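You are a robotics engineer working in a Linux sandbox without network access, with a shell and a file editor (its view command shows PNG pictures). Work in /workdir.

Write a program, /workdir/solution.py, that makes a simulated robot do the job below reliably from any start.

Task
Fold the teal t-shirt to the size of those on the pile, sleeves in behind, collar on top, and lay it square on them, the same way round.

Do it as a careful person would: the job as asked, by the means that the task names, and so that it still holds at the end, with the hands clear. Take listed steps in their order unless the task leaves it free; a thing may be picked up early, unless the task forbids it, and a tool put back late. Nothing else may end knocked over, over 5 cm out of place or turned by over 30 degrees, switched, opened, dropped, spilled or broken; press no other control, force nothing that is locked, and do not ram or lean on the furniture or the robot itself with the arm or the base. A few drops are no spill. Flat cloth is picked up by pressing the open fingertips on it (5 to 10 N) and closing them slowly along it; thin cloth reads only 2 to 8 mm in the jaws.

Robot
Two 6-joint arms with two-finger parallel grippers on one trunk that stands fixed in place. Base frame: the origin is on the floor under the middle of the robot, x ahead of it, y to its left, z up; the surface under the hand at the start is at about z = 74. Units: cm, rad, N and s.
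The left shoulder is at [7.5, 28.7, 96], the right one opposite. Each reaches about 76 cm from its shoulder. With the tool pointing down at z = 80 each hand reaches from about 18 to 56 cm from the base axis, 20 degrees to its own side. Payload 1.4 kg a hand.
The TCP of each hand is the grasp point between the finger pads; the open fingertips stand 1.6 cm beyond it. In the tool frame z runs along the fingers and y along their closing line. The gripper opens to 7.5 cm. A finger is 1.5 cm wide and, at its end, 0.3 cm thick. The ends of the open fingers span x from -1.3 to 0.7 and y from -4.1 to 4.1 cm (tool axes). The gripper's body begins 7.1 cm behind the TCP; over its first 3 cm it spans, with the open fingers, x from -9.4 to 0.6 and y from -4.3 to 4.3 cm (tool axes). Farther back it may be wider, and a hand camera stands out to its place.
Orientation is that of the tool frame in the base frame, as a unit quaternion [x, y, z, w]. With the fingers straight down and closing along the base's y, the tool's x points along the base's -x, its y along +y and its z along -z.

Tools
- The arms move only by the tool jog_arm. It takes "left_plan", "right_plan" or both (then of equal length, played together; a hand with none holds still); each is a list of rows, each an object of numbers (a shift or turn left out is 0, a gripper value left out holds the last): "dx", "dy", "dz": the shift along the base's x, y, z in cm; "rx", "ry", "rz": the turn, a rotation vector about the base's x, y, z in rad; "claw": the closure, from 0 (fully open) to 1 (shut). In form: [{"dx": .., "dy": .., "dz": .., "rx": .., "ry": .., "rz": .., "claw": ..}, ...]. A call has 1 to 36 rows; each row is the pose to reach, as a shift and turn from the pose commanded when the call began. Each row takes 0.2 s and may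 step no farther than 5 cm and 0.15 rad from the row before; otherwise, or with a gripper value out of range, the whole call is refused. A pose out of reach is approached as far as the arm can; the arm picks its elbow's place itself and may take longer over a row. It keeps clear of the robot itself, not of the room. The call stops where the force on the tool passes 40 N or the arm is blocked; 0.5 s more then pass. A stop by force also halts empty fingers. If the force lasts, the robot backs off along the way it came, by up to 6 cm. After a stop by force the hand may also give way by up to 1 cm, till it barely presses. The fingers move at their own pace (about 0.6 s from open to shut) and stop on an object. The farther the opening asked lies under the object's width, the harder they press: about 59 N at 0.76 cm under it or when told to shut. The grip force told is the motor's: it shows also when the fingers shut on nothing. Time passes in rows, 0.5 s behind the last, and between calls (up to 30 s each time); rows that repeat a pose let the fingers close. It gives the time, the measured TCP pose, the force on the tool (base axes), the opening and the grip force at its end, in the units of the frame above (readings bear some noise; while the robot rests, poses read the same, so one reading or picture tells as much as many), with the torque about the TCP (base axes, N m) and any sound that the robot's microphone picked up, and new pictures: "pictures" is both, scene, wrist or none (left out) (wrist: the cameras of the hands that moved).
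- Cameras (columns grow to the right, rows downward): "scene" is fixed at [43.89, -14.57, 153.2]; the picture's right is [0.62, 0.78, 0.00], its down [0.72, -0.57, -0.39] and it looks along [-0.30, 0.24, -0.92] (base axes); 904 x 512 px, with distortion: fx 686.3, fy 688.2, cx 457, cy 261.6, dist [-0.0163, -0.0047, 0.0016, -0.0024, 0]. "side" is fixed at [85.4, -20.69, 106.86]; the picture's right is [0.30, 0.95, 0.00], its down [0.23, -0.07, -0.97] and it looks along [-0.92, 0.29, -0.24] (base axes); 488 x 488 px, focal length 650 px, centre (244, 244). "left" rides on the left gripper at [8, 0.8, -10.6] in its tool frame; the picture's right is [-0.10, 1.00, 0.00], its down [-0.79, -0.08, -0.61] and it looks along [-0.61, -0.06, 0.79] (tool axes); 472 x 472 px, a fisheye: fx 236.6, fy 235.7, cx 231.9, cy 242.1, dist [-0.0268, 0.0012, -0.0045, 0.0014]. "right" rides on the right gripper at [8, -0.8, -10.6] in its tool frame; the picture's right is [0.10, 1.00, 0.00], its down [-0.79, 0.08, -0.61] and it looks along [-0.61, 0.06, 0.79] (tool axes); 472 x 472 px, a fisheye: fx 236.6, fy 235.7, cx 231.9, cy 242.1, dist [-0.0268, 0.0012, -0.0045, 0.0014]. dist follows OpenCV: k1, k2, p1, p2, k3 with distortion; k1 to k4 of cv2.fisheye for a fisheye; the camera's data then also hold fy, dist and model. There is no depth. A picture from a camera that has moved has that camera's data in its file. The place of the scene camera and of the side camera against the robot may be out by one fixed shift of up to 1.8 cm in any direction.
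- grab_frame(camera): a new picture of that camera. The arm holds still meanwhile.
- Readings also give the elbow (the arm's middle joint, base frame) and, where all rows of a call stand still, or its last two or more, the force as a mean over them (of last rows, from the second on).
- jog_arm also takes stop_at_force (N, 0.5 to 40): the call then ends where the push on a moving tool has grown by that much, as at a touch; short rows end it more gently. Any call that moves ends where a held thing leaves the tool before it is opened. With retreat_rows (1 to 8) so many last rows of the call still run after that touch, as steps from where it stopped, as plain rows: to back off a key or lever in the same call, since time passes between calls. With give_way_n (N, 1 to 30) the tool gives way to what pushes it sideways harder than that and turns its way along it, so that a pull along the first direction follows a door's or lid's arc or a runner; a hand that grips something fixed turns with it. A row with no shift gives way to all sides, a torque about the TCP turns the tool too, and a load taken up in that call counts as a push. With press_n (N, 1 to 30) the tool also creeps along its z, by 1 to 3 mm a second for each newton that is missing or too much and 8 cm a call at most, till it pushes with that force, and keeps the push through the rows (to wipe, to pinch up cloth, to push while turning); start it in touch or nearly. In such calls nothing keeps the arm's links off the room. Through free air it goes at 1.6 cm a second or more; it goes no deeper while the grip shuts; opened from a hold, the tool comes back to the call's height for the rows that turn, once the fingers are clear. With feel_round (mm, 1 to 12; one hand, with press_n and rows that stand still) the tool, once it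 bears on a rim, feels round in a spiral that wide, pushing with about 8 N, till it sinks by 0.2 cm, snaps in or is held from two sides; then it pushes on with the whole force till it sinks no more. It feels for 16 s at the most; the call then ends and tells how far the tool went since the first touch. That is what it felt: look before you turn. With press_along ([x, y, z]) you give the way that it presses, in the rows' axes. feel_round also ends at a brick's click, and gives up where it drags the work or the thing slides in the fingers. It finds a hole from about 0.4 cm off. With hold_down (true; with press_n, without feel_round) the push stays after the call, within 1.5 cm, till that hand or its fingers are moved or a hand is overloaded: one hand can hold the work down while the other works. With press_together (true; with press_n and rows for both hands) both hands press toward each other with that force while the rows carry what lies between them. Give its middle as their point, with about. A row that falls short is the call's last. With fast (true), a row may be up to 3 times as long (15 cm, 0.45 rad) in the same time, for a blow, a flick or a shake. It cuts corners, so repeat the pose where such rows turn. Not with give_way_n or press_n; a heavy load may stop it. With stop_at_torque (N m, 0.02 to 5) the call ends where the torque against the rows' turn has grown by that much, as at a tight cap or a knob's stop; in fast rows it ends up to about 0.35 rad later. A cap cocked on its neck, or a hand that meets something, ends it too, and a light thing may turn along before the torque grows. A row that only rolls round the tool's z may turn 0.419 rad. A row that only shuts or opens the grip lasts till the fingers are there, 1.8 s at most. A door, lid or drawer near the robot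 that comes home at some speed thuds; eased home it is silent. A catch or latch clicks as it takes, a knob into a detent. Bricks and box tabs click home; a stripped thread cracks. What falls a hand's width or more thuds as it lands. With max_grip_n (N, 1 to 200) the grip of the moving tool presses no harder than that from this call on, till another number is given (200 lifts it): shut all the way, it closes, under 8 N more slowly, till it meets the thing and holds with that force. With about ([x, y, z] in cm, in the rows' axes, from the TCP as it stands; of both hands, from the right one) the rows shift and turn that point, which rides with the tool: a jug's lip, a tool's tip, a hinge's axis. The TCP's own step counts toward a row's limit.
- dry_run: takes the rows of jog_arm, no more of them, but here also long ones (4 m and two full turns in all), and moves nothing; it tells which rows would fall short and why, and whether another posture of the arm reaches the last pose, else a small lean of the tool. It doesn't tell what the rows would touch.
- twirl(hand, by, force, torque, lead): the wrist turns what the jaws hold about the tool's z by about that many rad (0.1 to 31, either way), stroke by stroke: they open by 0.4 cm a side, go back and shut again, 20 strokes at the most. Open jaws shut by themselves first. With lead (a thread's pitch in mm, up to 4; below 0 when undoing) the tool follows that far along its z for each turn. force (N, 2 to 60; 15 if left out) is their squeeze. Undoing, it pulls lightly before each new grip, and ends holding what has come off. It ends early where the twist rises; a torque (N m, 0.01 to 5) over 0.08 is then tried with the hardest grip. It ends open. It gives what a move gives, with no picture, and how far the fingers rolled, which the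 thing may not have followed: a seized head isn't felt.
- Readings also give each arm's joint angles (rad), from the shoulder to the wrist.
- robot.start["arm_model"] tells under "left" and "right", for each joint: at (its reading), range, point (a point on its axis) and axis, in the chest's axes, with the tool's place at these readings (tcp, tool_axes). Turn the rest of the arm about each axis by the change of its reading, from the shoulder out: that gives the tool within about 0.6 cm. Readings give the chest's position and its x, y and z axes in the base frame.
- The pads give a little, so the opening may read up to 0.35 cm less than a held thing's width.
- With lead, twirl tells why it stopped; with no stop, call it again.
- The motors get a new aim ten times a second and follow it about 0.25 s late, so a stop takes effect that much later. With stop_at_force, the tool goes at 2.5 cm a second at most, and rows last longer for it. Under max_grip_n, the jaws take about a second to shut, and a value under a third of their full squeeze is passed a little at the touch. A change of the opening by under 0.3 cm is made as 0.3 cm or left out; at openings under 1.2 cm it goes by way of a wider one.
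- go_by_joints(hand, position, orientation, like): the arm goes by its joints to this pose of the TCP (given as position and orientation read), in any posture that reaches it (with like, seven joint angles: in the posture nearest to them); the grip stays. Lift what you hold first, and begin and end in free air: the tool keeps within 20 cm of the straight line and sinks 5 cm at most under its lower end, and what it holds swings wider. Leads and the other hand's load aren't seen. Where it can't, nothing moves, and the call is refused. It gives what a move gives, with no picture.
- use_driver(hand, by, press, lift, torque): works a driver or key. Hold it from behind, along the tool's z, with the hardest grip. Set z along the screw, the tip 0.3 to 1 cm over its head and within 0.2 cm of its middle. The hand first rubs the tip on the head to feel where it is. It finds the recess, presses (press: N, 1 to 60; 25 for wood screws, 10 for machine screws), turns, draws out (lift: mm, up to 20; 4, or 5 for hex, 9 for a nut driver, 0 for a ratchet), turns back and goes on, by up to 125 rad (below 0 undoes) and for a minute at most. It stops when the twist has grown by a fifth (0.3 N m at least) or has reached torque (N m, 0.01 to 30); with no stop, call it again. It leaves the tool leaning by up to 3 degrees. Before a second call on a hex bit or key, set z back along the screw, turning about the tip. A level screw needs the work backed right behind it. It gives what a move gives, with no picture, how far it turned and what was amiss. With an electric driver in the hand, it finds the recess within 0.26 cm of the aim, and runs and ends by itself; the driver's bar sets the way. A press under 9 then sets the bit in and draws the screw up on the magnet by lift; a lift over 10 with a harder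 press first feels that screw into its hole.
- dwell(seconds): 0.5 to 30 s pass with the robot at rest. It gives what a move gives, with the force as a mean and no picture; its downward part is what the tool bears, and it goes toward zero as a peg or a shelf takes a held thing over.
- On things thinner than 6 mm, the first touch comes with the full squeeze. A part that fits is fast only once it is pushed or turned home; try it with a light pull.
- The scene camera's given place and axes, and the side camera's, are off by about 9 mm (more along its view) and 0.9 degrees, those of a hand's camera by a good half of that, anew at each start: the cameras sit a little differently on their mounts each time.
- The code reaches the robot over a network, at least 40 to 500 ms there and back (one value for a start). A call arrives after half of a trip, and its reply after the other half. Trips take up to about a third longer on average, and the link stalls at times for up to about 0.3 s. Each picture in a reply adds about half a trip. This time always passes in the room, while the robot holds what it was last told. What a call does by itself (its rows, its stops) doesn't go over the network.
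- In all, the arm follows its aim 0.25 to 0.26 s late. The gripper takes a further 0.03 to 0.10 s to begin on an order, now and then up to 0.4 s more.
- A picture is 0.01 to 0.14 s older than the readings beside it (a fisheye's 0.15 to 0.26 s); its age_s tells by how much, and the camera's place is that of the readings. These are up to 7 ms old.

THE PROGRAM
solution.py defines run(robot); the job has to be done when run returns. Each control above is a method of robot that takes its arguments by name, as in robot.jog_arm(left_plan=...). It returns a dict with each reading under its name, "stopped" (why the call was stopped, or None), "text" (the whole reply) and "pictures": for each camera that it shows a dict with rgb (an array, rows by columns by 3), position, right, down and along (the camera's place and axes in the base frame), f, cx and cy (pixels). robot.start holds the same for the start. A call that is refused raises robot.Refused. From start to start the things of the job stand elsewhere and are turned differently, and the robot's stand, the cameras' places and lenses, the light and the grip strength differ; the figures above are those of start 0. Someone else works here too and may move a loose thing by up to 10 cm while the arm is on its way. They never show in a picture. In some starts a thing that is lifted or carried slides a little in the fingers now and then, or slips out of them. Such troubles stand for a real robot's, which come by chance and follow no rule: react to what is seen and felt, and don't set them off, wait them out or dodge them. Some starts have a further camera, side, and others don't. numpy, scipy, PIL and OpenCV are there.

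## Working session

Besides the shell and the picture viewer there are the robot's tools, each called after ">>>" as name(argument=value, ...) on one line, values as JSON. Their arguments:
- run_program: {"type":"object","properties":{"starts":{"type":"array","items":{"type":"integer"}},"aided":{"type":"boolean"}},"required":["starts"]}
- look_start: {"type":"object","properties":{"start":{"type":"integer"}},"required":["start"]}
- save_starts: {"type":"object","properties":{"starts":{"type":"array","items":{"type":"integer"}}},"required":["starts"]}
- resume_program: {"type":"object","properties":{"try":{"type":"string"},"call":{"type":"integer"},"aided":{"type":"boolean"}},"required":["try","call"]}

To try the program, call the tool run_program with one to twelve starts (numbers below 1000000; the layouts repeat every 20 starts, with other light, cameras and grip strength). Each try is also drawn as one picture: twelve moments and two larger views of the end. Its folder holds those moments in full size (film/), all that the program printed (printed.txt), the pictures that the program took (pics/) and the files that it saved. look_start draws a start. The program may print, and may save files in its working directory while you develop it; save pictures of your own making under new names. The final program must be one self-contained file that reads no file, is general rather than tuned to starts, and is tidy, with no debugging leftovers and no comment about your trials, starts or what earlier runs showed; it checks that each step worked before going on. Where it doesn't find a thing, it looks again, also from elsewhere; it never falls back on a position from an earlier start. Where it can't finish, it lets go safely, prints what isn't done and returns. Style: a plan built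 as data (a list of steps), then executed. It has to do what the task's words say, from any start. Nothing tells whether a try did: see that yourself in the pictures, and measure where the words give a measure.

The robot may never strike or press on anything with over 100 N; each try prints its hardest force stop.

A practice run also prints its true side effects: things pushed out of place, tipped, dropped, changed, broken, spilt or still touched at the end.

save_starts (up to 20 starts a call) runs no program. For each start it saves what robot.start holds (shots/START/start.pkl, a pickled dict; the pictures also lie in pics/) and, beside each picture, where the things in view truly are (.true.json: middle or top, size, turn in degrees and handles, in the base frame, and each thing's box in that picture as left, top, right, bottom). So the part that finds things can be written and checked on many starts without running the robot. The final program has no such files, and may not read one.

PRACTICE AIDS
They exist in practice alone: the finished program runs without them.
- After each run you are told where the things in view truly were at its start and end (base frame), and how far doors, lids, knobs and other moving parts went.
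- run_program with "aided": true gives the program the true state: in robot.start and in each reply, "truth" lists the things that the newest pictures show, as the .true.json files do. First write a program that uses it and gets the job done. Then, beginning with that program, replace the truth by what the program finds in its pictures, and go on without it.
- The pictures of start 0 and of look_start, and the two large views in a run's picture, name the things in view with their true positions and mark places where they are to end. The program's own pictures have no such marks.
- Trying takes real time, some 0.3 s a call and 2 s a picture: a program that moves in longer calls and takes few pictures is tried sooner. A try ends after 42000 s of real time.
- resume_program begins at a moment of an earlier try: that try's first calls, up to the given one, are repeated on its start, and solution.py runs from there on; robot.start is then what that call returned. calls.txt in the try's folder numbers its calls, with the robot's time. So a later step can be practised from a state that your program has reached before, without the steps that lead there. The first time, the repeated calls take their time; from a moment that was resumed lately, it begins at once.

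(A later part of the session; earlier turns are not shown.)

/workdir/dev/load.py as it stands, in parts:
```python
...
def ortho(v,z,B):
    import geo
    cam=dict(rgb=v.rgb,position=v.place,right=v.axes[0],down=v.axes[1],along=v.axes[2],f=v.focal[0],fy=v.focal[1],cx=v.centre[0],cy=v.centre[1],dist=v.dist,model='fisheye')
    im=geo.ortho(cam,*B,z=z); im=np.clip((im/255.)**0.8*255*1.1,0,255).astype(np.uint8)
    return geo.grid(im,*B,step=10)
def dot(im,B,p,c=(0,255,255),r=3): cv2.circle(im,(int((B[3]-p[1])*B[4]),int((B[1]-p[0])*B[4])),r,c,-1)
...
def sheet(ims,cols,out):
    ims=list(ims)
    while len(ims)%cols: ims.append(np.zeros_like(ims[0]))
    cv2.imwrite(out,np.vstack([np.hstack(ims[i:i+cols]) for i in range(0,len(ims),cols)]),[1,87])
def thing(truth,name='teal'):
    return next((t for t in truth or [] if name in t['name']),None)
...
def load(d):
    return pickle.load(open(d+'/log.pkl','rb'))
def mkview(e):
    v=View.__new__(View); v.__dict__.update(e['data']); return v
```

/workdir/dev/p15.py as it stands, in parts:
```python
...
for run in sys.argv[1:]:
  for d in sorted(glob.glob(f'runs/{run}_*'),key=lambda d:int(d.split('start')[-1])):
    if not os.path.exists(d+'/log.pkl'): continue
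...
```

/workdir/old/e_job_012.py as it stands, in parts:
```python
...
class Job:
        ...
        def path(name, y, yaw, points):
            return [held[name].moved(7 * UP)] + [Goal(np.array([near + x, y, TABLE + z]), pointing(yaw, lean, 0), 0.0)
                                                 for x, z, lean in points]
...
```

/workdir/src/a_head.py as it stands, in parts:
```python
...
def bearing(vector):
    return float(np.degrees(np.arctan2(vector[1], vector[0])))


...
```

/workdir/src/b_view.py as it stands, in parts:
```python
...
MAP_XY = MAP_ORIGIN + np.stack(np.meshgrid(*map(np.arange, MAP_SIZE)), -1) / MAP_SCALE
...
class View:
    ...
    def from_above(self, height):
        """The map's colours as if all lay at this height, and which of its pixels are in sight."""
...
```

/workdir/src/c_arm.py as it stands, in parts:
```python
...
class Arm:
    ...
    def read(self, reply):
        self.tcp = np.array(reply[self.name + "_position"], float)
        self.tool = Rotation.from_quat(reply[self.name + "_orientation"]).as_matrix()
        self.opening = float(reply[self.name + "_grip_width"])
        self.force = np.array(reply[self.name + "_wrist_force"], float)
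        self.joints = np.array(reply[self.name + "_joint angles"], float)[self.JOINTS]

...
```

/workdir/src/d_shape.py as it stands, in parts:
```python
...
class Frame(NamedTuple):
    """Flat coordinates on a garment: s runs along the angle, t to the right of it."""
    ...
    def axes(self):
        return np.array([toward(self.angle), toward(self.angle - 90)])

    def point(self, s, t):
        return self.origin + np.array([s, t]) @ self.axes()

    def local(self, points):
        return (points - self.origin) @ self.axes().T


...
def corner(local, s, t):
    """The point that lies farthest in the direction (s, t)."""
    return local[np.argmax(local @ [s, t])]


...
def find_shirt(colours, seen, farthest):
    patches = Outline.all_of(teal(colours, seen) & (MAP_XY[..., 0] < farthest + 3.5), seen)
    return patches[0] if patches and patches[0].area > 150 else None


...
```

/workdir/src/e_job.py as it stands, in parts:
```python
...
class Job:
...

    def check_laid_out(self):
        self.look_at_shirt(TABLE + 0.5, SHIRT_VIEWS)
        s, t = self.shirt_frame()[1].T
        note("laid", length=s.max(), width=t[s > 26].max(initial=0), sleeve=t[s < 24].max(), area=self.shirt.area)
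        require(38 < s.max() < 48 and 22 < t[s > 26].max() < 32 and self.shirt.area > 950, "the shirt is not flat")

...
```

View /workdir/view/g034.jpg

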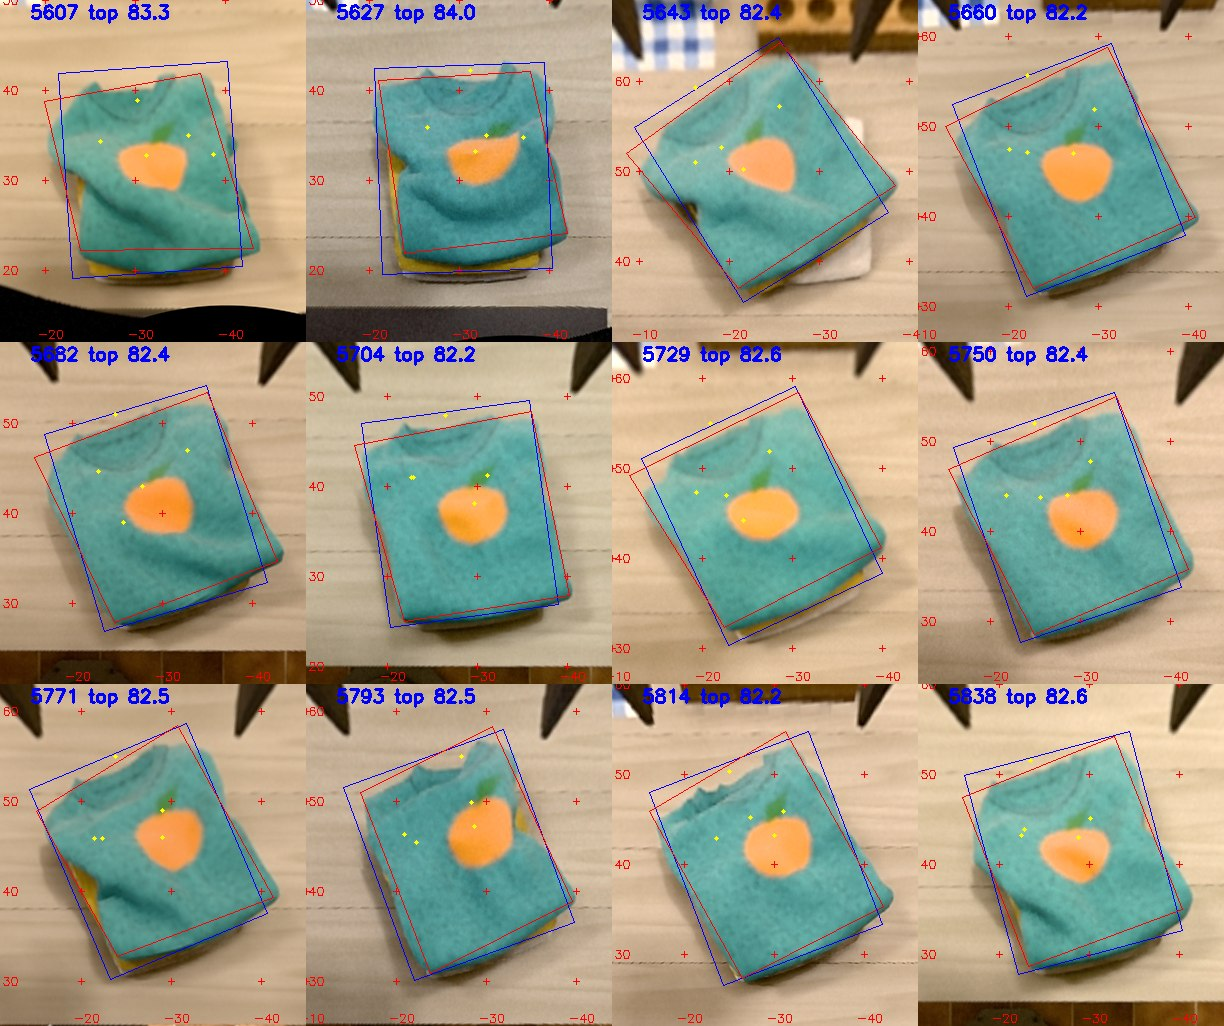

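```bash
cd /workdir; python dev/ln.py 034 033; python dev/sq.py 033; python - <<'E'
exec(open('dev/load.py').read())
L=load('runs/034_start5660')
tr=[x['reply'].get('truth') for x in L if 'reply' in x and x['reply'].get('truth')]
for t in tr[-1]: print(t)
print(tr[0])
E
```

```text
5607 v4 len 24.1 | table L 22.0 R 23.8 neck 23.9, 1.8 hem 15.6 w 17.3/19.8 h 3.5 | pile L 17.0 R 20.3 neck 16.8, 1.3 hem 12.5 w 17.6/18.7 h 5.1
5627 v5 len 23.8 | table L 22.0 R 22.7 neck 23.3, 1.1 hem 16.2 w 17.6/18.7 h 3.1 | pile L 19.5 R 18.4 neck 19.2, 1.9 hem 12.8 w 16.8/18.2 h 5.8
5643 v6 len 23.5 | table L 22.3 R 21.2 neck 23.0,-0.2 hem 15.8 w 19.5/21.0 h 3.3 | pile L 19.4 R 20.4 neck 21.4, 0.1 hem 14.4 w 21.1/20.8 h 4.2
5660 v7 len 23.8 | table L 22.4 R 22.6 neck 23.1, 0.9 hem 16.5 w 18.2/19.9 h 3.3 | pile L 20.4 R 21.2 neck 21.9, 0.7 hem 15.3 w 20.1/19.6 h 4.0
5682 v8 len 23.2 | table L 21.1 R 22.0 neck 22.5, 0.7 hem 16.6 w 19.6/18.9 h 4.0 | pile L 20.4 R 20.3 neck 21.7,-0.1 hem 15.7 w 20.5/19.3 h 4.2
5704 v9 len 23.9 | table L 22.2 R 23.2 neck 23.7, 0.9 hem 15.9 w 18.5/18.9 h 3.6 | pile L 20.2 R 20.9 neck 21.9, 0.6 hem 15.2 w 20.0/18.5 h 4.0
5729 v10 len 22.8 | table L 22.1 R 20.9 neck 22.0, 1.0 hem 16.3 w 17.7/19.7 h 3.8 | pile L 19.9 R 19.5 neck 21.0, 0.3 hem 15.0 w 20.9/19.5 h 4.4
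5750 v11 len 23.2 | table L 22.0 R 22.7 neck 23.2, 1.4 hem 16.9 w 18.7/18.8 h 3.5 | pile L 20.6 R 20.8 neck 21.7, 0.7 hem 15.4 w 20.3/18.6 h 4.2
5771 v0 len 24.1 | table L 21.8 R 23.4 neck 23.6, 0.4 hem 15.0 w 17.3/18.8 h 3.8 | pile L 18.4 R 21.9 neck 20.8, 1.4 hem 13.4 w 18.3/18.4 h 4.3
5793 v1 len 23.9 | table L 23.0 R 23.2 neck 24.0, 2.1 hem 15.1 w 17.5/17.8 h 3.7 | pile L 21.6 R 21.4 neck 20.3, 3.7 hem 14.3 w 16.3/17.7 h 4.3
5814 v2 len 24.2 | table L 22.6 R 22.6 neck 23.3, 1.6 hem 15.2 w 15.5/18.6 h 4.2 | pile L 21.2 R 22.3 neck 21.1, 1.1 hem 14.8 w 17.5/17.6 h 4.0
5838 v3 len 24.3 | table L 21.9 R 22.2 neck 23.2,-0.1 hem 15.0 w 18.3/18.6 h 4.2 | pile L 20.2 R 20.7 neck 21.4,-0.5 hem 13.6 w 18.2/18.2 h 4.4
5367 v4 len 23.5 | table L 21.8 R 22.9 neck 22.6, 1.7 hem 15.6 w 16.6/18.7 h 4.0 | pile L 20.6 R 20.9 neck 21.3, 1.4 hem 14.4 w 17.8/18.7 h 4.7
5387 v5 len 24.0 | table L 22.0 R 23.5 neck 23.6, 0.9 hem 16.0 w 18.2/19.8 h 3.2 | pile L 20.0 R 21.6 neck 16.9,-0.3 hem 14.3 w 17.0/19.8 h 4.7
5408 v6 len 23.9 | table L 22.1 R 23.5 neck 23.7, 1.3 hem 16.0 w 17.9/18.9 h 3.5 | pile L 19.3 R 22.1 neck 21.6, 1.0 hem 14.6 w 18.8/18.8 h 4.2
5436 v7 len 23.1 | table L 21.4 R 22.4 neck 22.8, 0.7 hem 16.3 w 17.5/18.9 h 3.7 | pile L 19.4 R 21.0 neck 21.3, 0.7 hem 15.3 w 19.9/18.7 h 4.1
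5446 v8 len 23.0 | table L 21.3 R 22.9 neck 22.7, 1.9 hem 16.8 w 15.5/18.5 h 3.5 | pile L 19.1 R 20.1 neck 20.3, 1.7 hem 14.8 w 17.1/18.5 h 4.3
5461 v9 len 24.2 | table L 21.9 R 23.7 neck 23.9, 1.3 hem 15.3 w 17.8/19.8 h 3.5 | pile L 17.6 R 20.9 neck 19.4, 1.2 hem 13.0 w 18.2/18.2 h 4.8
5485 v10 len 24.1 | table L 22.2 R 24.4 neck 23.7, 2.7 hem 15.6 w 15.5/18.6 h 4.1 | pile L 19.6 R 24.0 neck 21.5, 2.9 hem 14.2 w 15.6/18.4 h 3.7
5517 v11 len 22.5 | table L 20.7 R 21.7 neck 22.2, 1.2 hem 16.7 w 19.5/19.9 h 3.4 | pile L 17.1 R 20.8 neck 19.9, 0.3 hem 14.5 w 21.3/19.2 h 4.6
5522 v0 len 23.3 | table L 21.7 R 22.0 neck 22.6, 0.2 hem 15.7 w 18.6/19.8 h 3.5 | pile L 18.6 R 21.7 neck 20.7, 0.4 hem 14.6 w 19.8/19.2 h 4.4
5549 v1 len 23.1 | table L 21.6 R 21.6 neck 22.3, 1.1 hem 17.5 w 17.9/18.8 h 3.7 | pile L 18.4 R 19.7 neck 20.0, 1.0 hem 16.0 w 20.5/18.0 h 4.5
5572 v2 len 24.6 | table L 23.1 R 24.1 neck 24.3, 1.6 hem 15.7 w 16.4/19.6 h 3.7 | pile L 20.3 R 21.3 neck 21.5, 1.4 hem 14.3 w 18.2/19.7 h 4.2
5599 v3 len 22.6 | table L 22.4 R 21.3 neck 22.0, 1.2 hem 16.4 w 18.0/18.5 h 4.1 | pile L 20.3 R 21.1 neck 21.0, 1.1 hem 15.3 w 19.0/18.4 h 4.0
5367 v0 | -0.5, 1.7 -0.7, 0.6  1.3, 0.1  1.9, 0.3 nk -0.1, 2.6 h4.7 []
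5387 v1 | -0.8, 0.8 -0.4,-1.1  0.9, 0.6  2.2,-0.4 nk -4.5,-0.3 h4.7 []
5408 v0 | -1.2, 0.7 -0.5, 0.6  0.4, 0.4  2.4, 0.6 nk  0.0, 1.7 h4.2 []
5436 v1 | -1.3,-0.9 -1.4, 0.1  0.5,-0.0  2.2, 0.1 nk -0.2, 0.3 h4.1 []
5446 v0 | -0.9, 1.4 -1.0,-0.4  1.8, 0.1  2.9, 0.5 nk -0.3, 2.1 h4.3 []
5461 v1 | -2.4, 0.4 -1.7,-0.3  0.4,-0.0  2.9, 0.6 nk -1.8, 1.2 h4.8 []
5485 v0 | -0.9,-1.5  2.0,-5.1  1.2,-0.8  2.4,-0.5 nk  0.6,-0.4 h3.7 |  0.3, 1.0  1.1,-1.9  0.7,-0.8  2.8,-0.4 nk  0.7, 3.1 h3.7 [[0.0, 3.0]]
5517 v1 | -2.6,-2.9 -0.7,-0.5  1.4, 0.2  3.4,-0.3 nk -0.6,-1.5 h4.6 []
5522 v0 | -1.1,-1.0 -0.9,-0.1  0.3, 0.1  3.2,-0.3 nk -0.4,-0.2 h4.4 []
5549 v1 | -2.2,-1.1 -2.1, 0.6  1.0, 0.4  2.3, 1.1 nk -1.3, 0.7 h4.5 []
5572 v0 | -1.7, 0.0 -0.9,-0.7  0.8, 1.0  0.9, 0.2 nk -0.6, 1.1 h4.2 []
5599 v1 | -0.3, 0.7 -0.8, 0.7  1.1,-0.6  2.3,-0.0 nk -0.3, 1.8 h4.0 []
{'name': 'teal t-shirt', 'centre': [44.5, -37.6, 79.4], 'corners': [[54.1, -48.8, 78.5], [57.6, -30.2, 78.5], [36.9, -26.7, 78.7], [32.9, -45.9, 79.8]], 'top_z': 82.1, 'own_corners': [[51.0, -33.4, 79.3], [49.2, -43.6, 79.1], [49.6, -34.8, 78.8], [46.6, -39.0, 79.1]], 'lies_open': 0.31, 'neck': [56.6, -39.7, 78.3]}
{'name': 'folded yellow t-shirt', 'centre': [45.4, -37.4, 77.1], 'size': [18.9, 22.9, 2.1], 'yaw': -104.0, 'tilt': 0, 'foot_top_z': [76.1, 78.2]}
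{'name': 'folded white t-shirt', 'centre': [45.2, -37.8, 75.0], 'size': [18.9, 22.9, 2.1], 'yaw': -103.0, 'tilt': 0, 'foot_top_z': [73.8, 76.2]}
{'name': 'wooden cruet stand', 'centre': [73.6, -34.0, 75.3], 'size': [22.4, 8.0, 2.6], 'yaw': 90.0, 'tilt': 0, 'foot_top_z': [74.0, 76.6]}
[{'name': 'teal t-shirt', 'centre': [39.4, 2.7, 75.2], 'corners': [[37.1, -19.5, 75.6], [50.2, -11.3, 74.2], [42.7, 20.9, 74.2], [27.5, 21.5, 74.6]], 'top_z': 77.5, 'own_corners': [[42.2, 21.0, 75.1], [38.6, 17.2, 74.2], [52.2, 10.7, 74.9], [43.3, -6.2, 74.6]], 'lies_open': 0.47, 'neck': [45.2, -14.0, 74.2]}, {'name': 'folded yellow t-shirt', 'centre': [45.3, -38.8, 77.1], 'size': [18.9, 22.9, 2.1], 'yaw': -102.0, 'tilt': 0, 'foot_top_z': [76.1, 78.2]}, {'name': 'folded white t-shirt', 'centre': [45.1, -38.8, 75.0], 'size': [18.9, 22.9, 2.1], 'yaw': -104.0, 'tilt': 0, 'foot_top_z': [73.8, 76.2]}]
```

```bash
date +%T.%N; sleep 5; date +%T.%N
```

```text
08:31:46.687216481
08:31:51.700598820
```

```bash
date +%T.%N; sleep 5; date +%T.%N; cd /workdir; ls runs | cut -c1-3 | sort | uniq -c | tr '\n' ' '; ls runs | grep -v '^[0-9]*_start[0-9]*$' | head; cat runs/034_start5660/calls.txt | tail -60 | cut -c1-150
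```

```text
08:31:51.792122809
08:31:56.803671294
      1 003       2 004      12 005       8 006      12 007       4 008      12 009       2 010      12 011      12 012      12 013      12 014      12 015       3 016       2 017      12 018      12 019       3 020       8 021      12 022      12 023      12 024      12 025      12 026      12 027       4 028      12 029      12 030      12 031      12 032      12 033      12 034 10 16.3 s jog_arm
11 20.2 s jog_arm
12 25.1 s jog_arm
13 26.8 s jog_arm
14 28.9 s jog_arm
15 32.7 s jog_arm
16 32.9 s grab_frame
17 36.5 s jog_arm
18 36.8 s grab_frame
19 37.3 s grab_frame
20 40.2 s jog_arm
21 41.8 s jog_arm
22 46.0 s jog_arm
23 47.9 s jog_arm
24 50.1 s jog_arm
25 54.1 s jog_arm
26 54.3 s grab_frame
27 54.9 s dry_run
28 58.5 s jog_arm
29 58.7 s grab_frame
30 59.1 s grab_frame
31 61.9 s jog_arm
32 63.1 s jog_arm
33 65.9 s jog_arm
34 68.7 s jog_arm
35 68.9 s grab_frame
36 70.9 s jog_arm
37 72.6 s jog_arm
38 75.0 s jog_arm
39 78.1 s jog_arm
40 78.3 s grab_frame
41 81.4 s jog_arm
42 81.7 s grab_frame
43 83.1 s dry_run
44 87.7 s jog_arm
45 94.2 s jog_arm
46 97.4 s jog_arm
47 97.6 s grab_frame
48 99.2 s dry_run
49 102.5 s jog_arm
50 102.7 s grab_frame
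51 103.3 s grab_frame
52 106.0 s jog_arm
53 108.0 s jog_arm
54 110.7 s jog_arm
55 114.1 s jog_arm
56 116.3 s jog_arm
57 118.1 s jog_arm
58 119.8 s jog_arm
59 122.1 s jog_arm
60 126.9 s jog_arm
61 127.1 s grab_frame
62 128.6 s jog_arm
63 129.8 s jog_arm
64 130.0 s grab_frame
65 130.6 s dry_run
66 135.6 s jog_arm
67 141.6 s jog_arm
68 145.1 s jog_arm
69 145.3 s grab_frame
```

```bash
cd /workdir; grep -v '^  #' runs/034_start5660/log.txt | cut -c1-110 | sed -n '40,70p'; for r in 028 020; do for d in runs/${r}_*; do echo $d $(grep -v '^  #' $d/log.txt | tail -1 | cut -c1-100); done; done
```

```text
40 grab_frame check_halved/look_at_shirt/survey/view t=None real=1522 stop=None
41 jog_arm bring_pile_near/slide_pile/look_at_pile/survey/move/jog t=81.4 real=1530 stop=None | l n=10 p=[33.2
42 grab_frame bring_pile_near/slide_pile/look_at_pile/survey/view t=None real=1532 stop=None
43 dry_run bring_pile_near/slide_pile/push_pile/first_possible/can_do t=None real=1537 stop=None
44 jog_arm bring_pile_near/slide_pile/push_pile/move/jog t=87.7 real=1547 stop=None | r n=19 p=[44.67, -52.39,
45 jog_arm bring_pile_near/slide_pile/push_pile/move/jog t=94.2 real=1571 stop=None | r n=28 p=[51.95, -37.16,
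46 jog_arm bring_pile_near/slide_pile/look_at_pile/survey/move/jog t=97.4 real=1579 stop=None | l n=12 p=[33.3
47 grab_frame bring_pile_near/slide_pile/look_at_pile/survey/view t=None real=1581 stop=None
48 dry_run carry_over/first_possible/can_do t=None real=1586 stop=None
49 jog_arm carry_over/handle/aim_at/move/jog t=102.5 real=1594 stop=None | l n=13 p=[28.59, 6.89, 82.45] F=[0.
50 grab_frame carry_over/handle/aim_at/view t=None real=1596 stop=None
51 grab_frame carry_over/handle/aim_at/view t=None real=1599 stop=None
52 jog_arm carry_over/handle/pinch/move/jog t=106.0 real=1647 stop=None | l n=9 p=[28.3, 7.84, 76.33] F=[-2.3,
53 jog_arm carry_over/handle/pinch/move/jog t=108.0 real=1723 stop=None | l n=2 p=[29.95, 7.85, 76.36] F=[0.5,
54 jog_arm carry_over/handle/move/jog t=110.7 real=1854 stop=None | l n=10 p=[29.19, -1.04, 94.42] F=[1.1, 2.1
55 jog_arm carry_over/handle/move/jog t=114.1 real=2043 stop=None | l n=13 p=[29.02, -25.69, 99.31] F=[-0.9, 2
56 jog_arm carry_over/handle/move/jog t=116.3 real=2179 stop=None | l n=7 p=[38.94, -21.96, 90.14] F=[0.1, -3.
57 jog_arm carry_over/handle/move/jog t=118.1 real=2291 stop=None | l n=5 p=[44.58, -19.83, 83.3] F=[-3.2, 2.3
58 jog_arm carry_over/handle/let_go/move/jog t=119.8 real=2376 stop=None | l n=4 p=[45.21, -20.16, 83.5] F=[-3
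59 jog_arm carry_over/handle/let_go/move/jog t=122.1 real=2446 stop=None | l n=7 p=[44.87, -15.33, 92.86] F=[0
60 jog_arm check_on_pile/look_on_pile/look_at_shirt/survey/move/jog t=126.9 real=2458 stop=None | l n=20 p=[32
61 grab_frame check_on_pile/look_on_pile/look_at_shirt/survey/view t=None real=2459 stop=None
62 jog_arm clear_hands/move/jog t=128.6 real=2463 stop=None | l n=3 p=[33.22, 36.16, 94.85] F=[2.0, 0.7, 1.0] 
63 jog_arm put_pile_back/slide_pile/look_at_pile/look_at_shirt/survey/move/jog t=129.8 real=2466 stop=None | l
64 grab_frame put_pile_back/slide_pile/look_at_pile/look_at_shirt/survey/view t=None real=2468 stop=None
65 dry_run put_pile_back/slide_pile/push_pile/first_possible/can_do t=None real=2470 stop=None
66 jog_arm put_pile_back/slide_pile/push_pile/move/jog t=135.6 real=2481 stop=None | r n=21 p=[44.06, -11.93, 
67 jog_arm put_pile_back/slide_pile/push_pile/move/jog t=141.6 real=2609 stop=None | r n=25 p=[52.26, -26.0, 8
68 jog_arm put_pile_back/slide_pile/look_at_pile/look_at_shirt/survey/move/jog t=145.1 real=2618 stop=None | l
69 grab_frame put_pile_back/slide_pile/look_at_pile/look_at_shirt/survey/view t=None real=2621 stop=None
runs/028_start4320
runs/028_start4343
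runs/028_start4366
runs/028_start4389
runs/020_start2644
runs/020_start2664
runs/020_start2684
```

```bash
cd /workdir; python - <<'E'
exec(open('dev/load.py').read())
for r in ('030','031','032','033'):
  for d in sorted(glob.glob(f'runs/{r}_*'))[:12]:
    if not os.path.exists(d+'/log.pkl'): continue
    L=load(d); I=[e for e in L if e['kind']=='jog_arm' and 'carry_over' in e['where'] and e['reply'].get('pictures')]
    print(d,len(I),list(I[0]['reply']['pictures']) if I else '')
E
ls runs/034_start5771 runs/034_start5771/film; cat dev/zr.py
```

```text
runs/030_start4647 0 
runs/030_start4663 0 
runs/030_start4692 0 
runs/030_start4705 0 
runs/030_start4720 0 
runs/030_start4741 0 
runs/030_start4764 0 
runs/030_start4788 0 
runs/030_start4810 0 
runs/030_start4834 0 
runs/030_start4856 0 
runs/030_start4877 0 
runs/031_start4882 0 
runs/031_start4906 0 
runs/031_start4929 0 
runs/031_start4951 0 
runs/031_start4973 0 
runs/031_start4995 0 
runs/031_start5018 0 
runs/031_start5039 0 
runs/031_start5043 0 
runs/031_start5067 0 
runs/031_start5092 0 
runs/031_start5101 0 
runs/032_start5127 0 
runs/032_start5147 0 
runs/032_start5163 0 
runs/032_start5181 0 
runs/032_start5200 0 
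runs/032_start5224 0 
runs/032_start5245 0 
runs/032_start5268 0 
runs/032_start5290 0 
runs/032_start5314 0 
runs/032_start5336 0 
runs/032_start5357 0 
runs/033_start5367 0 
runs/033_start5387 0 
runs/033_start5408 0 
runs/033_start5436 0 
runs/033_start5446 0 
runs/033_start5461 0 
runs/033_start5485 0 
runs/033_start5517 0 
runs/033_start5522 0 
runs/033_start5549 0 
runs/033_start5572 0 
runs/033_start5599 0 
runs/034_start5771:
calls.txt
film
film.png
log.pkl
log.txt
pics
printed.txt
solution.py

runs/034_start5771/film:
00_0s.png
01_14s.png
02_28s.png
03_42s.png
04_58s.png
05_70s.png
06_91s.png
07_104s.png
08_120s.png
09_137s.png
10_154s.png
11_168s.png
exec(open('dev/load.py').read())
# zr.py H cam:idx,cam:idx cols starts...: film frames, one strip per start ('spy' = last view)
H=int(sys.argv[1]); want=[w.split(':') for w in sys.argv[2].split(',')]; ims=[]
for d in sorted(sum((glob.glob('runs/'+a) for a in sys.argv[4:]),[]),key=lambda d:int(d.split('start')[-1])):
    if not os.path.exists(d+'/log.pkl'): continue
    L=load(d); E=[e for e in L if e['kind']=='jog_arm' and e['reply'].get('pictures') and 'spy' not in e['where']]
    if not any('look_at_packet' in e['where'] for e in L): continue
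    for c,i in want:
        if c=='spy': P=[e['data']['rgb'] for e in L if e['kind']=='view' and 'spy' in e['where']]; rgb=P[int(i)] if P else None
        else: rgb=E[int(i)]['reply']['pictures'][c]['rgb'] if int(i)<len(E) else None
        if rgb is None: ims.append(np.zeros((H,H,3),np.uint8)); continue
        im=np.uint8((rgb[...,::-1]/255.)**0.75*255)
        m=tealness(cv2.blur(rgb,(5,5)))>1.5; r,q=np.nonzero(m); h=min(im.shape[:2]) if c=='scene' else 200 if c=='spy' else 330
        x=int(np.clip((np.median(q) if len(q) else 0)-h/2,0,im.shape[1]-h)); y=int(np.clip((np.median(r) if len(r) else 0)-h/2,0,im.shape[0]-h)); im=np.ascontiguousarray(im[y:y+h,x:x+h][::-1,::-1] if c!='scene' else im[y:y+h,x:x+h])
        im=cv2.resize(im,(H,H),interpolation=cv2.INTER_AREA if H<h else cv2.INTER_CUBIC); cv2.putText(im,f"{d.split('start')[-1]} {i} {c}",(3,14),0,0.5,(0,255,255),1); ims.append(im)
sheet(ims,int(sys.argv[3]),'view/s.jpg')
```

```bash
cd /workdir; python - <<'E'
exec(open('dev/load.py').read())
n=0
for d in sorted(glob.glob('runs/03[234]_*')):
    if not os.path.exists(d+'/log.pkl'): continue
    L=load(d)
    for i,e in enumerate(L):
        if e['kind']=='jog_arm' and ('short' in e['reply']['text'] or e['reply']['stopped']):
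            n+=1; print(d[5:],e['where'][:40],[l[:330] for l in e['reply']['text'].splitlines() if 'short' in l or 'stop' in l.lower()])
L=load('runs/034_start5660'); print([e for e in L if e['kind']=='jog_arm'][3]['reply']['text']); print([e for e in L if e['kind']=='jog_arm'][3]['reply'].keys())
for d in sorted(glob.glob('runs/034_*')):
    L=load(d); e=next(e for e in L if e.get('tag')=='drift'); h=next(e for e in L if e.get('tag')=='halved'); f=next(e for e in L if e.get('tag')=='half'); s=next(e for e in L if e.get('tag')=='strip')
    print(d[-4:],'end %.1f drift %.1f len %.1f'%(e['end'],e['drift'],h['length']),'strip',round(s['length'],1),np.array(s['widths']),'hem %.1f'%f['hem'],{k:np.round(v,1) for k,v in f['spots'].items()})
E
```

```text
034_start5607 carry_over/handle/move/jog ['left hand out of reach, approached as far as the arm can: row 2 (row 2: the arm would meet the other arm; short by 2.0 cm and 0.035 rad)', 'right hand out of reach, approached as far as the arm can: row 2 (row 2: the arm would meet the other arm; short by 0.8 cm and 0.017 rad)']
034_start5607 put_pile_back/slide_pile/push_pile/move/ ['stops so far: 1, the hardest at 40 N', 'stopped in row 18 (right hand): the force on the tool passed its limit at 40 N (the readings are from after the stop); the commanded pose is now the measured one']
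time_s: 14.7
left_position: [41.64, 18.45, 75.88]
left_orientation: [0.695, 0.719, 0.009, 0.011]
left_wrist_force: [-0.5, -1.1, 9.6]
left_ft_torque: [-0.02, 0.23, 0.09]
left_grip_width: 4.5
left_grasp_force: 0.1
left_joint angles: [0.422, 0.707, 0.0, 1.799, 0.609, 1.58, -1.115]
left_elbow: [23.51, 22.1, 116.09]
right_position: [36.97, -17.98, 76.01]
right_orientation: [0.783, -0.621, 0.015, -0.03]
right_wrist_force: [-1.2, 0.4, 10.6]
right_ft_torque: [0.04, -0.15, -0.03]
right_grip_width: 5.0
right_grasp_force: 0.1
right_joint angles: [0.499, 0.539, 0.0, 2.103, 0.435, 1.574, -1.302]
right_elbow: [19.6, -22.51, 118.72]
left joints allow a turn about the tool's z of: [0.873, -3.316]
right joints allow a turn about the tool's z of: [3.491, -0.698]
chest position: [-0.02, -0.01, 96.01]
chest axes: [[1.0, 0.0, 0.0003], [0.0, 1.0, 0.0], [-0.0003, 0.0, 1.0]]
dict_keys(['stopped', 'text', 'time_s', 'left_position', 'left_orientation', 'left_wrist_force', 'left_ft_torque', 'left_grip_width', 'left_grasp_force', 'left_joint angles', 'left_elbow', 'right_position', 'right_orientation', 'right_wrist_force', 'right_ft_torque', 'right_grip_width', 'right_grasp_force', 'right_joint angles', 'right_elbow', "left joints allow a turn about the tool's z of", "right joints allow a turn about the tool's z of", 'chest position', 'chest axes', 'truth', 'pictures'])
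5607 end -1.4 drift -0.7 len 22.3 strip 43.2 [18.2 18.5 18.6 18.7 18.8] hem 42.5 {'left': array([3. , 0.9]), 'right': array([ 1.8, 17. ])}
5627 end -1.5 drift 0.5 len 22.0 strip 43.3 [18.2 18.  18.  18.  17.8] hem 42.8 {'left': array([2.9, 0.7]), 'right': array([ 2.1, 17.1])}
5643 end -0.7 drift -0.1 len 23.5 strip 43.1 [19.4 19.3 19.1 19.8 19.6] hem 42.4 {'left': array([2.4, 1.3]), 'right': array([ 2.9, 18.9])}
5660 end -0.2 drift -1.0 len 23.8 strip 43.6 [18.7 18.6 19.  19.1 19.1] hem 42.2 {'left': array([2.7, 1.3]), 'right': array([ 2.2, 17.7])}
5682 end -0.7 drift -0.2 len 23.2 strip 43.7 [18.8 18.5 18.4 18.7 18.8] hem 42.4 {'left': array([2.9, 0.5]), 'right': array([ 2.8, 18.1])}
5704 end -0.8 drift -0.4 len 23.9 strip 43.9 [18.4 18.1 17.9 17.6 18.8] hem 42.9 {'left': array([2.9, 1.3]), 'right': array([ 2.2, 17.4])}
5729 end -0.6 drift -0.1 len 22.8 strip 43.5 [18.9 18.7 18.6 18.6 18.8] hem 42.8 {'left': array([2.5, 1.3]), 'right': array([ 3.1, 18. ])}
5750 end -0.1 drift 0.0 len 23.2 strip 43.2 [18.5 18.6 18.5 19.1 19.2] hem 42.4 {'left': array([2.5, 0.8]), 'right': array([ 2.1, 17.8])}
5771 end -1.7 drift 0.4 len 24.1 strip 43.8 [18.2 18.1 18.2 18.5 18.4] hem 42.7 {'left': array([2.9, 1.5]), 'right': array([ 1.9, 17.2])}
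5793 end -0.2 drift -0.6 len 23.9 strip 43.4 [18.2 18.  17.6 17.7 17.1] hem 42.3 {'left': array([2.4, 1.6]), 'right': array([ 2. , 17.3])}
5814 end -0.2 drift -1.0 len 21.8 strip 43.5 [17.2 17.2 17.5 17.8 18.2] hem 42.5 {'left': array([2.8, 1.3]), 'right': array([ 1.9, 16.2])}
5838 end -0.9 drift -0.3 len 24.3 strip 43.7 [18.9 18.9 18.7 18.5 18.6] hem 43.1 {'left': array([2.8, 1.7]), 'right': array([ 2.2, 18.2])}
```

```bash
cd /workdir; cat > dev/p16.py <<'E'
exec(open('dev/load.py').read())
def dims(t,ang):
    F=Frame(np.array(t['centre'][:2]),ang); c=F.local(np.array(t['corners'])[:,:2]); c=np.array([corner(c,a,b) for a,b in((1,-1),(1,1),(-1,1),(-1,-1))])
    F=Frame(c[2:].mean(0)@F.axes()+F.origin,ang-bearing((c[:2].mean(0)-c[2:].mean(0))))
    c=F.local(np.array(t['corners'])[:,:2]); c=np.array([corner(c,a,b) for a,b in((1,-1),(1,1),(-1,1),(-1,-1))])
    n=F.local(np.array(t['neck'][:2])); h=F.local(np.array(t['own_corners'])[:2,:2])
    return np.array([c[0,0]-c[3,0],c[1,0]-c[2,0],n[0],n[1],h[:,0].mean(),c[1,1]-c[0,1],c[2,1]-c[3,1]])
R=[]
for run in sys.argv[1:]:
  for d in sorted(glob.glob(f'runs/{run}_*'),key=lambda d:int(d.split('start')[-1])):
    if not os.path.exists(d+'/log.pkl'): continue
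    L=load(d); tr=lambda i: next(thing(x['reply'].get('truth')) for x in L[:i][::-1] if 'reply' in x and thing(x['reply'].get('truth')))
    ix=lambda tag:[i for i,e in enumerate(L) if e.get('tag')==tag]
    if not ix('carry') or not ix('strip') or not ix('laid'): continue
    S=L[ix('strip')[-1]]; H=L[ix('half')[-1]]; A=dims(tr(ix('carry')[0]),90); F=Frame(*H['frame']); ts=tr(ix('strip')[-1]); nk=F.local(np.array(ts['neck'][:2]))
    fl=L[ix('flat')[0]]; F0=Frame(*fl['frame']); nk0=F0.local(np.array(tr(ix('flat')[0])['neck'][:2]))
    flop=len(ix('halved'))>1
    R.append([int(run),int(d[-4:]),*fl['cuff'],*nk0,S['widths'][0],S['widths'][-1],*nk,*H['spots']['left'],*H['spots']['right'],flop,*A])
R=np.array(R); names='run n cs ct n0s n0t w7 w39 ns nt ls lt rs rt flop L R neck off hem wf wb'.split()
print(names)
for r in R[np.argsort(R[:,6])]: print(int(r[0]),int(r[1]),r[2:])
np.set_printoptions(precision=2)
for tgt in ('flop','off','wf','neck','w7'):
    y=R[:,names.index(tgt)]; print(tgt,{n:round(float(np.corrcoef(R[:,i],y)[0,1]),1) for i,n in enumerate(names) if i>1})
print(R.mean(0),R.std(0))
E
python dev/p16.py 032 033 034
```

```text
['run', 'n', 'cs', 'ct', 'n0s', 'n0t', 'w7', 'w39', 'ns', 'nt', 'ls', 'lt', 'rs', 'rt', 'flop', 'L', 'R', 'neck', 'off', 'hem', 'wf', 'wb']
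32 5147 [ 8.1 27.6  1.3  9.4 17.  18.8  1.1 10.2  3.2  1.   1.5 15.6  1.  22.1 24.4 23.6  1.8 15.5 15.6 19. ]
32 5268 [10.7 33.7  1.   9.  17.2 17.9  0.9 10.   2.7  1.3  1.9 16.5  0.  22.6 24.  24.   2.1 15.6 16.6 17.8]
33 5549 [10.5 32.9  1.7  8.  17.2 18.5  1.   8.8  3.1  0.6  1.9 16.2  0.  21.6 21.6 22.3  1.1 17.5 17.9 18.8]
34 5814 [10.5 32.9  1.7  9.2 17.2 18.2  1.1 10.5  2.9  1.3  1.9 16.2  1.  22.6 22.6 23.3  1.6 15.2 15.5 18.6]
33 5485 [12.1 33.4  2.  10.  17.5 18.9  1.3 11.   2.4  1.7  1.8 16.3  0.  22.2 24.4 23.7  2.7 15.6 15.5 18.6]
32 5224 [10.8 33.   1.4  8.3 17.6 19.1  0.8  9.9  2.5  1.2  1.9 16.7  0.  21.8 23.  23.1  1.2 16.8 17.2 18.6]
33 5446 [11.8 33.3  1.4 10.  17.7 18.5  1.4 11.3  3.1  1.7  2.1 16.6  0.  21.3 22.9 22.7  1.9 16.8 15.5 18.5]
32 5336 [10.4 27.9  1.2  9.8 17.8 18.5  0.9 10.5  2.9  1.1  2.1 16.4  1.  22.4 24.4 23.8  1.7 15.6 16.3 18.6]
32 5245 [12.  33.6  1.2  9.8 17.8 17.6  1.3 11.4  2.7  1.7  2.  16.7  0.  22.2 23.9 22.8  2.7 16.  14.5 18.7]
33 5367 [10.6 28.3  1.3  9.  17.8 17.7  0.9  9.8  2.4  1.   1.9 16.4  0.  21.8 22.9 22.6  1.7 15.6 16.6 18.7]
33 5408 [10.2 33.6  1.3  8.7 18.  18.2  0.8 10.   3.1  0.6  1.9 17.3  0.  22.1 23.5 23.7  1.3 16.  17.9 18.9]
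32 5163 [10.5 33.6  1.3  8.4 18.1 19.   0.5  9.9  2.3  1.7  1.8 17.1  0.  22.2 22.1 22.6  1.1 16.5 18.2 19. ]
32 5357 [11.1 32.5  1.6  8.8 18.1 19.1  1.1  9.1  3.1  0.6  2.3 17.2  0.  20.3 21.3 21.5  0.7 17.6 18.  19. ]
34 5793 [11.3 34.   1.2  9.8 18.2 17.1  1.1 10.8  2.4  1.6  2.  17.3  0.  23.  23.2 24.   2.1 15.1 17.5 17.8]
34 5607 [10.2 27.9  1.2  9.7 18.2 18.8  1.  10.3  3.   0.9  1.8 17.   1.  22.  23.8 23.9  1.8 15.6 17.3 19.8]
34 5771 [10.4 33.9  1.8  9.4 18.2 18.4  1.3  9.9  2.9  1.5  1.9 17.2  0.  21.8 23.4 23.6  0.4 15.  17.3 18.8]
34 5627 [10.3 28.4  1.7  8.3 18.2 17.8  0.7  9.6  2.9  0.7  2.1 17.1  1.  22.  22.7 23.3  1.1 16.2 17.6 18.7]
32 5200 [10.7 33.9  1.5  9.3 18.2 19.   1.2 10.   3.1  1.1  2.1 17.2  0.  21.7 22.8 22.9  0.8 16.7 17.2 18.7]
34 5704 [10.5 33.8  1.5  9.1 18.4 18.8  1.3  9.8  2.9  1.3  2.2 17.4  0.  22.2 23.2 23.7  0.9 15.9 18.5 18.9]
32 5290 [10.6 32.7  2.4  9.5 18.4 18.9  1.5 10.3  2.9  1.7  2.4 17.5  0.  21.9 21.5 22.2  1.  16.5 17.8 18.8]
33 5461 [11.5 32.5  1.3 10.4 18.4 19.6  1.  11.1  2.5  1.7  2.2 17.6  0.  21.9 23.7 23.9  1.3 15.3 17.8 19.8]
33 5599 [11.2 32.9  1.3  9.4 18.4 18.7  0.7 10.4  2.5  1.1  2.2 17.8  0.  22.4 21.3 22.   1.2 16.4 18.  18.5]
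34 5750 [10.6 32.7  1.8  8.7 18.5 19.2  1.3 10.3  2.5  0.8  2.1 17.8  0.  22.  22.7 23.2  1.4 16.9 18.7 18.8]
33 5436 [10.6 28.3  1.2  9.5 18.5 18.5  0.9 10.1  3.1  0.8  2.1 17.4  0.  21.4 22.4 22.8  0.7 16.3 17.5 18.9]
33 5572 [11.6 33.3  1.3 11.5 18.6 19.4  1.  12.1  2.8  2.2  1.8 17.4  1.  23.1 24.1 24.3  1.6 15.7 16.4 19.6]
34 5660 [10.2 33.1  1.4  8.8 18.7 19.1  1.1  9.6  2.7  1.3  2.2 17.7  0.  22.4 22.6 23.1  0.9 16.5 18.2 19.9]
33 5387 [10.7 28.3  2.   8.3 18.7 18.1  1.1  9.8  2.7  0.9  2.2 17.3  0.  22.  23.5 23.6  0.9 16.  18.2 19.8]
34 5682 [ 9.8 32.2  1.4  7.4 18.8 18.8  1.2  8.5  2.9  0.5  2.8 18.1  0.  21.1 22.  22.5  0.7 16.6 19.6 18.9]
33 5522 [10.8 33.1  1.7  8.4 18.9 19.   1.2  9.8  3.2  1.5  2.5 17.9  0.  21.7 22.  22.6  0.2 15.7 18.6 19.8]
34 5838 [10.5 33.9  1.9  8.7 18.9 18.6  1.3 10.1  2.8  1.7  2.2 18.2  0.  21.9 22.2 23.2 -0.1 15.  18.3 18.6]
34 5729 [ 9.8 32.7  1.6  8.5 18.9 18.8  1.2 10.1  2.5  1.3  3.1 18.   0.  22.1 20.9 22.   1.  16.3 17.7 19.7]
33 5517 [10.3 31.8  1.8  8.1 19.  18.8  0.8  9.4  3.4  0.5  2.3 18.1  0.  20.7 21.7 22.2  1.2 16.7 19.5 19.9]
32 5314 [10.8 33.1  1.7  9.4 19.  18.7  0.9 10.4  3.   1.2  2.4 18.1  0.  21.5 21.3 21.9  1.5 16.6 18.9 18.7]
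32 5127 [10.1 28.5  1.4 10.  19.  18.8  0.9 10.7  2.9  1.1  1.9 17.4  0.  21.  22.5 22.6  1.7 16.  17.6 20.1]
32 5181 [10.9 31.9  1.7  8.5 19.3 19.1  0.7  9.9  2.6  1.1  2.4 18.8  0.  21.9 21.1 22.5  0.6 16.6 19.6 18.9]
34 5643 [10.1 32.8  1.5  7.6 19.4 19.6  0.8  9.2  2.4  1.3  2.9 18.9  0.  22.3 21.2 23.  -0.2 15.8 19.5 21. ]
flop {'cs': -0.3, 'ct': -0.5, 'n0s': -0.2, 'n0t': 0.3, 'w7': -0.3, 'w39': -0.1, 'ns': -0.1, 'nt': 0.3, 'ls': 0.2, 'lt': 0.0, 'rs': -0.4, 'rt': -0.4, 'flop': 1.0, 'L': 0.3, 'R': 0.4, 'neck': 0.4, 'off': 0.3, 'hem': -0.3, 'wf': -0.4, 'wb': 0.0}
off {'cs': 0.3, 'ct': -0.1, 'n0s': -0.3, 'n0t': 0.6, 'w7': -0.6, 'w39': -0.4, 'ns': 0.1, 'nt': 0.6, 'ls': -0.1, 'lt': 0.2, 'rs': -0.5, 'rt': -0.6, 'flop': 0.3, 'L': 0.2, 'R': 0.6, 'neck': 0.3, 'off': 1.0, 'hem': -0.1, 'wf': -0.7, 'wb': -0.4}
wf {'cs': -0.2, 'ct': 0.1, 'n0s': 0.3, 'n0t': -0.6, 'w7': 0.8, 'w39': 0.4, 'ns': -0.3, 'nt': -0.6, 'ls': 0.0, 'lt': -0.4, 'rs': 0.6, 'rt': 0.8, 'flop': -0.4, 'L': -0.3, 'R': -0.7, 'neck': -0.4, 'off': -0.7, 'hem': 0.3, 'wf': 1.0, 'wb': 0.4}
neck {'cs': 0.0, 'ct': -0.1, 'n0s': -0.3, 'n0t': 0.4, 'w7': -0.3, 'w39': -0.2, 'ns': 0.1, 'nt': 0.4, 'ls': -0.2, 'lt': 0.3, 'rs': -0.5, 'rt': -0.3, 'flop': 0.4, 'L': 0.6, 'R': 0.8, 'neck': 1.0, 'off': 0.3, 'hem': -0.7, 'wf': -0.4, 'wb': -0.1}
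w7 {'cs': -0.0, 'ct': 0.1, 'n0s': 0.3, 'n0t': -0.2, 'w7': 1.0, 'w39': 0.4, 'ns': -0.1, 'nt': -0.2, 'ls': -0.1, 'lt': -0.0, 'rs': 0.7, 'rt': 1.0, 'flop': -0.3, 'L': -0.2, 'R': -0.6, 'neck': -0.3, 'off': -0.6, 'hem': 0.1, 'wf': 0.8, 'wb': 0.6}
[  33.   5478.31   10.64   32.      1.53    9.07   18.27   18.65    1.04   10.12    2.8     1.2     2.14   17.29    0.17   21.93   22.69   23.03    1.23   16.1    17.57   19.04] [  0.82 209.13   0.7    2.13   0.29   0.8    0.6    0.55   0.23   0.71   0.28   0.41   0.32   0.72   0.37   0.56   1.02   0.7    0.66   0.64   1.24   0.64]
```

```bash
cd /workdir; cat > dev/p17.py <<'E'
exec(open('dev/load.py').read())
R=[];ims=[]
for run in sys.argv[1:]:
  for d in sorted(glob.glob(f'runs/{run}_*'),key=lambda d:int(d.split('start')[-1])):
    if not os.path.exists(d+'/log.pkl'): continue
    L=load(d); tr=lambda i: next(thing(x['reply'].get('truth')) for x in L[:i][::-1] if 'reply' in x and thing(x['reply'].get('truth')))
    ix=lambda tag:[i for i,e in enumerate(L) if e.get('tag')==tag]
    if not ix('half') or not ix('strip') or not ix('laid'): continue
    k=ix('flat')[0]; F0=Frame(*L[k]['frame']); Vs=[e for e in L[:k] if e['kind']=='view' and 'check_laid_out' in e['where']]
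    room=L[ix('place')[0]]['room']
    colours, seen = np.zeros(MAP_XY.shape[:2] + (3,), np.uint8), np.zeros(MAP_XY.shape[:2], bool); found=None
    for e in Vs[-3:]:
        new,sight=mkview(e).from_above(74.5); kept=seen&(bool(found)|~sight); colours,seen=np.where(kept[...,None],colours,new),kept|sight; found=find_shirt(colours,seen,room[1])
    s,t=F0.local(found.points).T
    S=L[ix('strip')[-1]]; H=L[ix('half')[-1]]; F=Frame(*H['frame']); nk=F.local(np.array(tr(ix('strip')[-1])['neck'][:2])); nk0=F0.local(np.array(tr(k)['neck'][:2]))
    far=(t>11)&(t<21)&(s<10); tip=corner(np.c_[s,t][far],-1,0)
    sh=np.median(t[(s>tip[0]+1.3)&(s<tip[0]+2.3)&(t>tip[1])])
    side=np.median(t[(s>22)&(s<30)&(t>15)]); side2=np.median(t[(s>32)&(s<39)&(t>15)])
    cuff=corner(np.c_[s,t][s<24],-0.2,1)
    R.append([int(d[-4:]),*tip,sh,side,side2,*cuff,nk0[1],nk[1],S['widths'][0]])
    B=[F0.origin[0]-4,F0.origin[0]+38,F0.origin[1]-3,F0.origin[1]+24,5]; B[:4]=np.round(B[:4]); im=ortho(mkview(Vs[0]),74.5,B); dot(im,B,tr(k)['neck']); dot(im,B,F0.point(*tip),(0,0,255)); cv2.putText(im,d[-4:],(30,18),0,0.5,(255,0,0),1); ims.append(im)
R=np.array(R); names='n tips tipt sh side side2 cs ct n0t nt w7'.split()
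np.set_printoptions(precision=2)
print(names); print(R.mean(0),R.std(0))
for tgt in ('n0t','nt'):
    y=R[:,names.index(tgt)]; print(tgt,{n:round(float(np.corrcoef(R[:,i],y)[0,1]),2) for i,n in enumerate(names) if i>0})
pickle.dump((R,names),open('/tmp/p17.pkl','wb'))
sheet(ims[-18:],9,'view/s.jpg')
E
python dev/p17.py 032 033 034
```

```text
['n', 'tips', 'tipt', 'sh', 'side', 'side2', 'cs', 'ct', 'n0t', 'nt', 'w7']
[5478.31    0.01   14.29   18.57   26.13   26.17    9.64   34.44    9.07   10.12   18.27] [209.13   0.04   0.7    0.67   0.51   0.51   0.7    0.52   0.8    0.71   0.6 ]
n0t {'tips': 0.3, 'tipt': 0.89, 'sh': 0.77, 'side': 0.71, 'side2': 0.5, 'cs': 0.44, 'ct': 0.36, 'n0t': 1.0, 'nt': 0.89, 'w7': -0.21}
nt {'tips': 0.45, 'tipt': 0.78, 'sh': 0.72, 'side': 0.6, 'side2': 0.42, 'cs': 0.52, 'ct': 0.35, 'n0t': 0.89, 'nt': 1.0, 'w7': -0.16}
```

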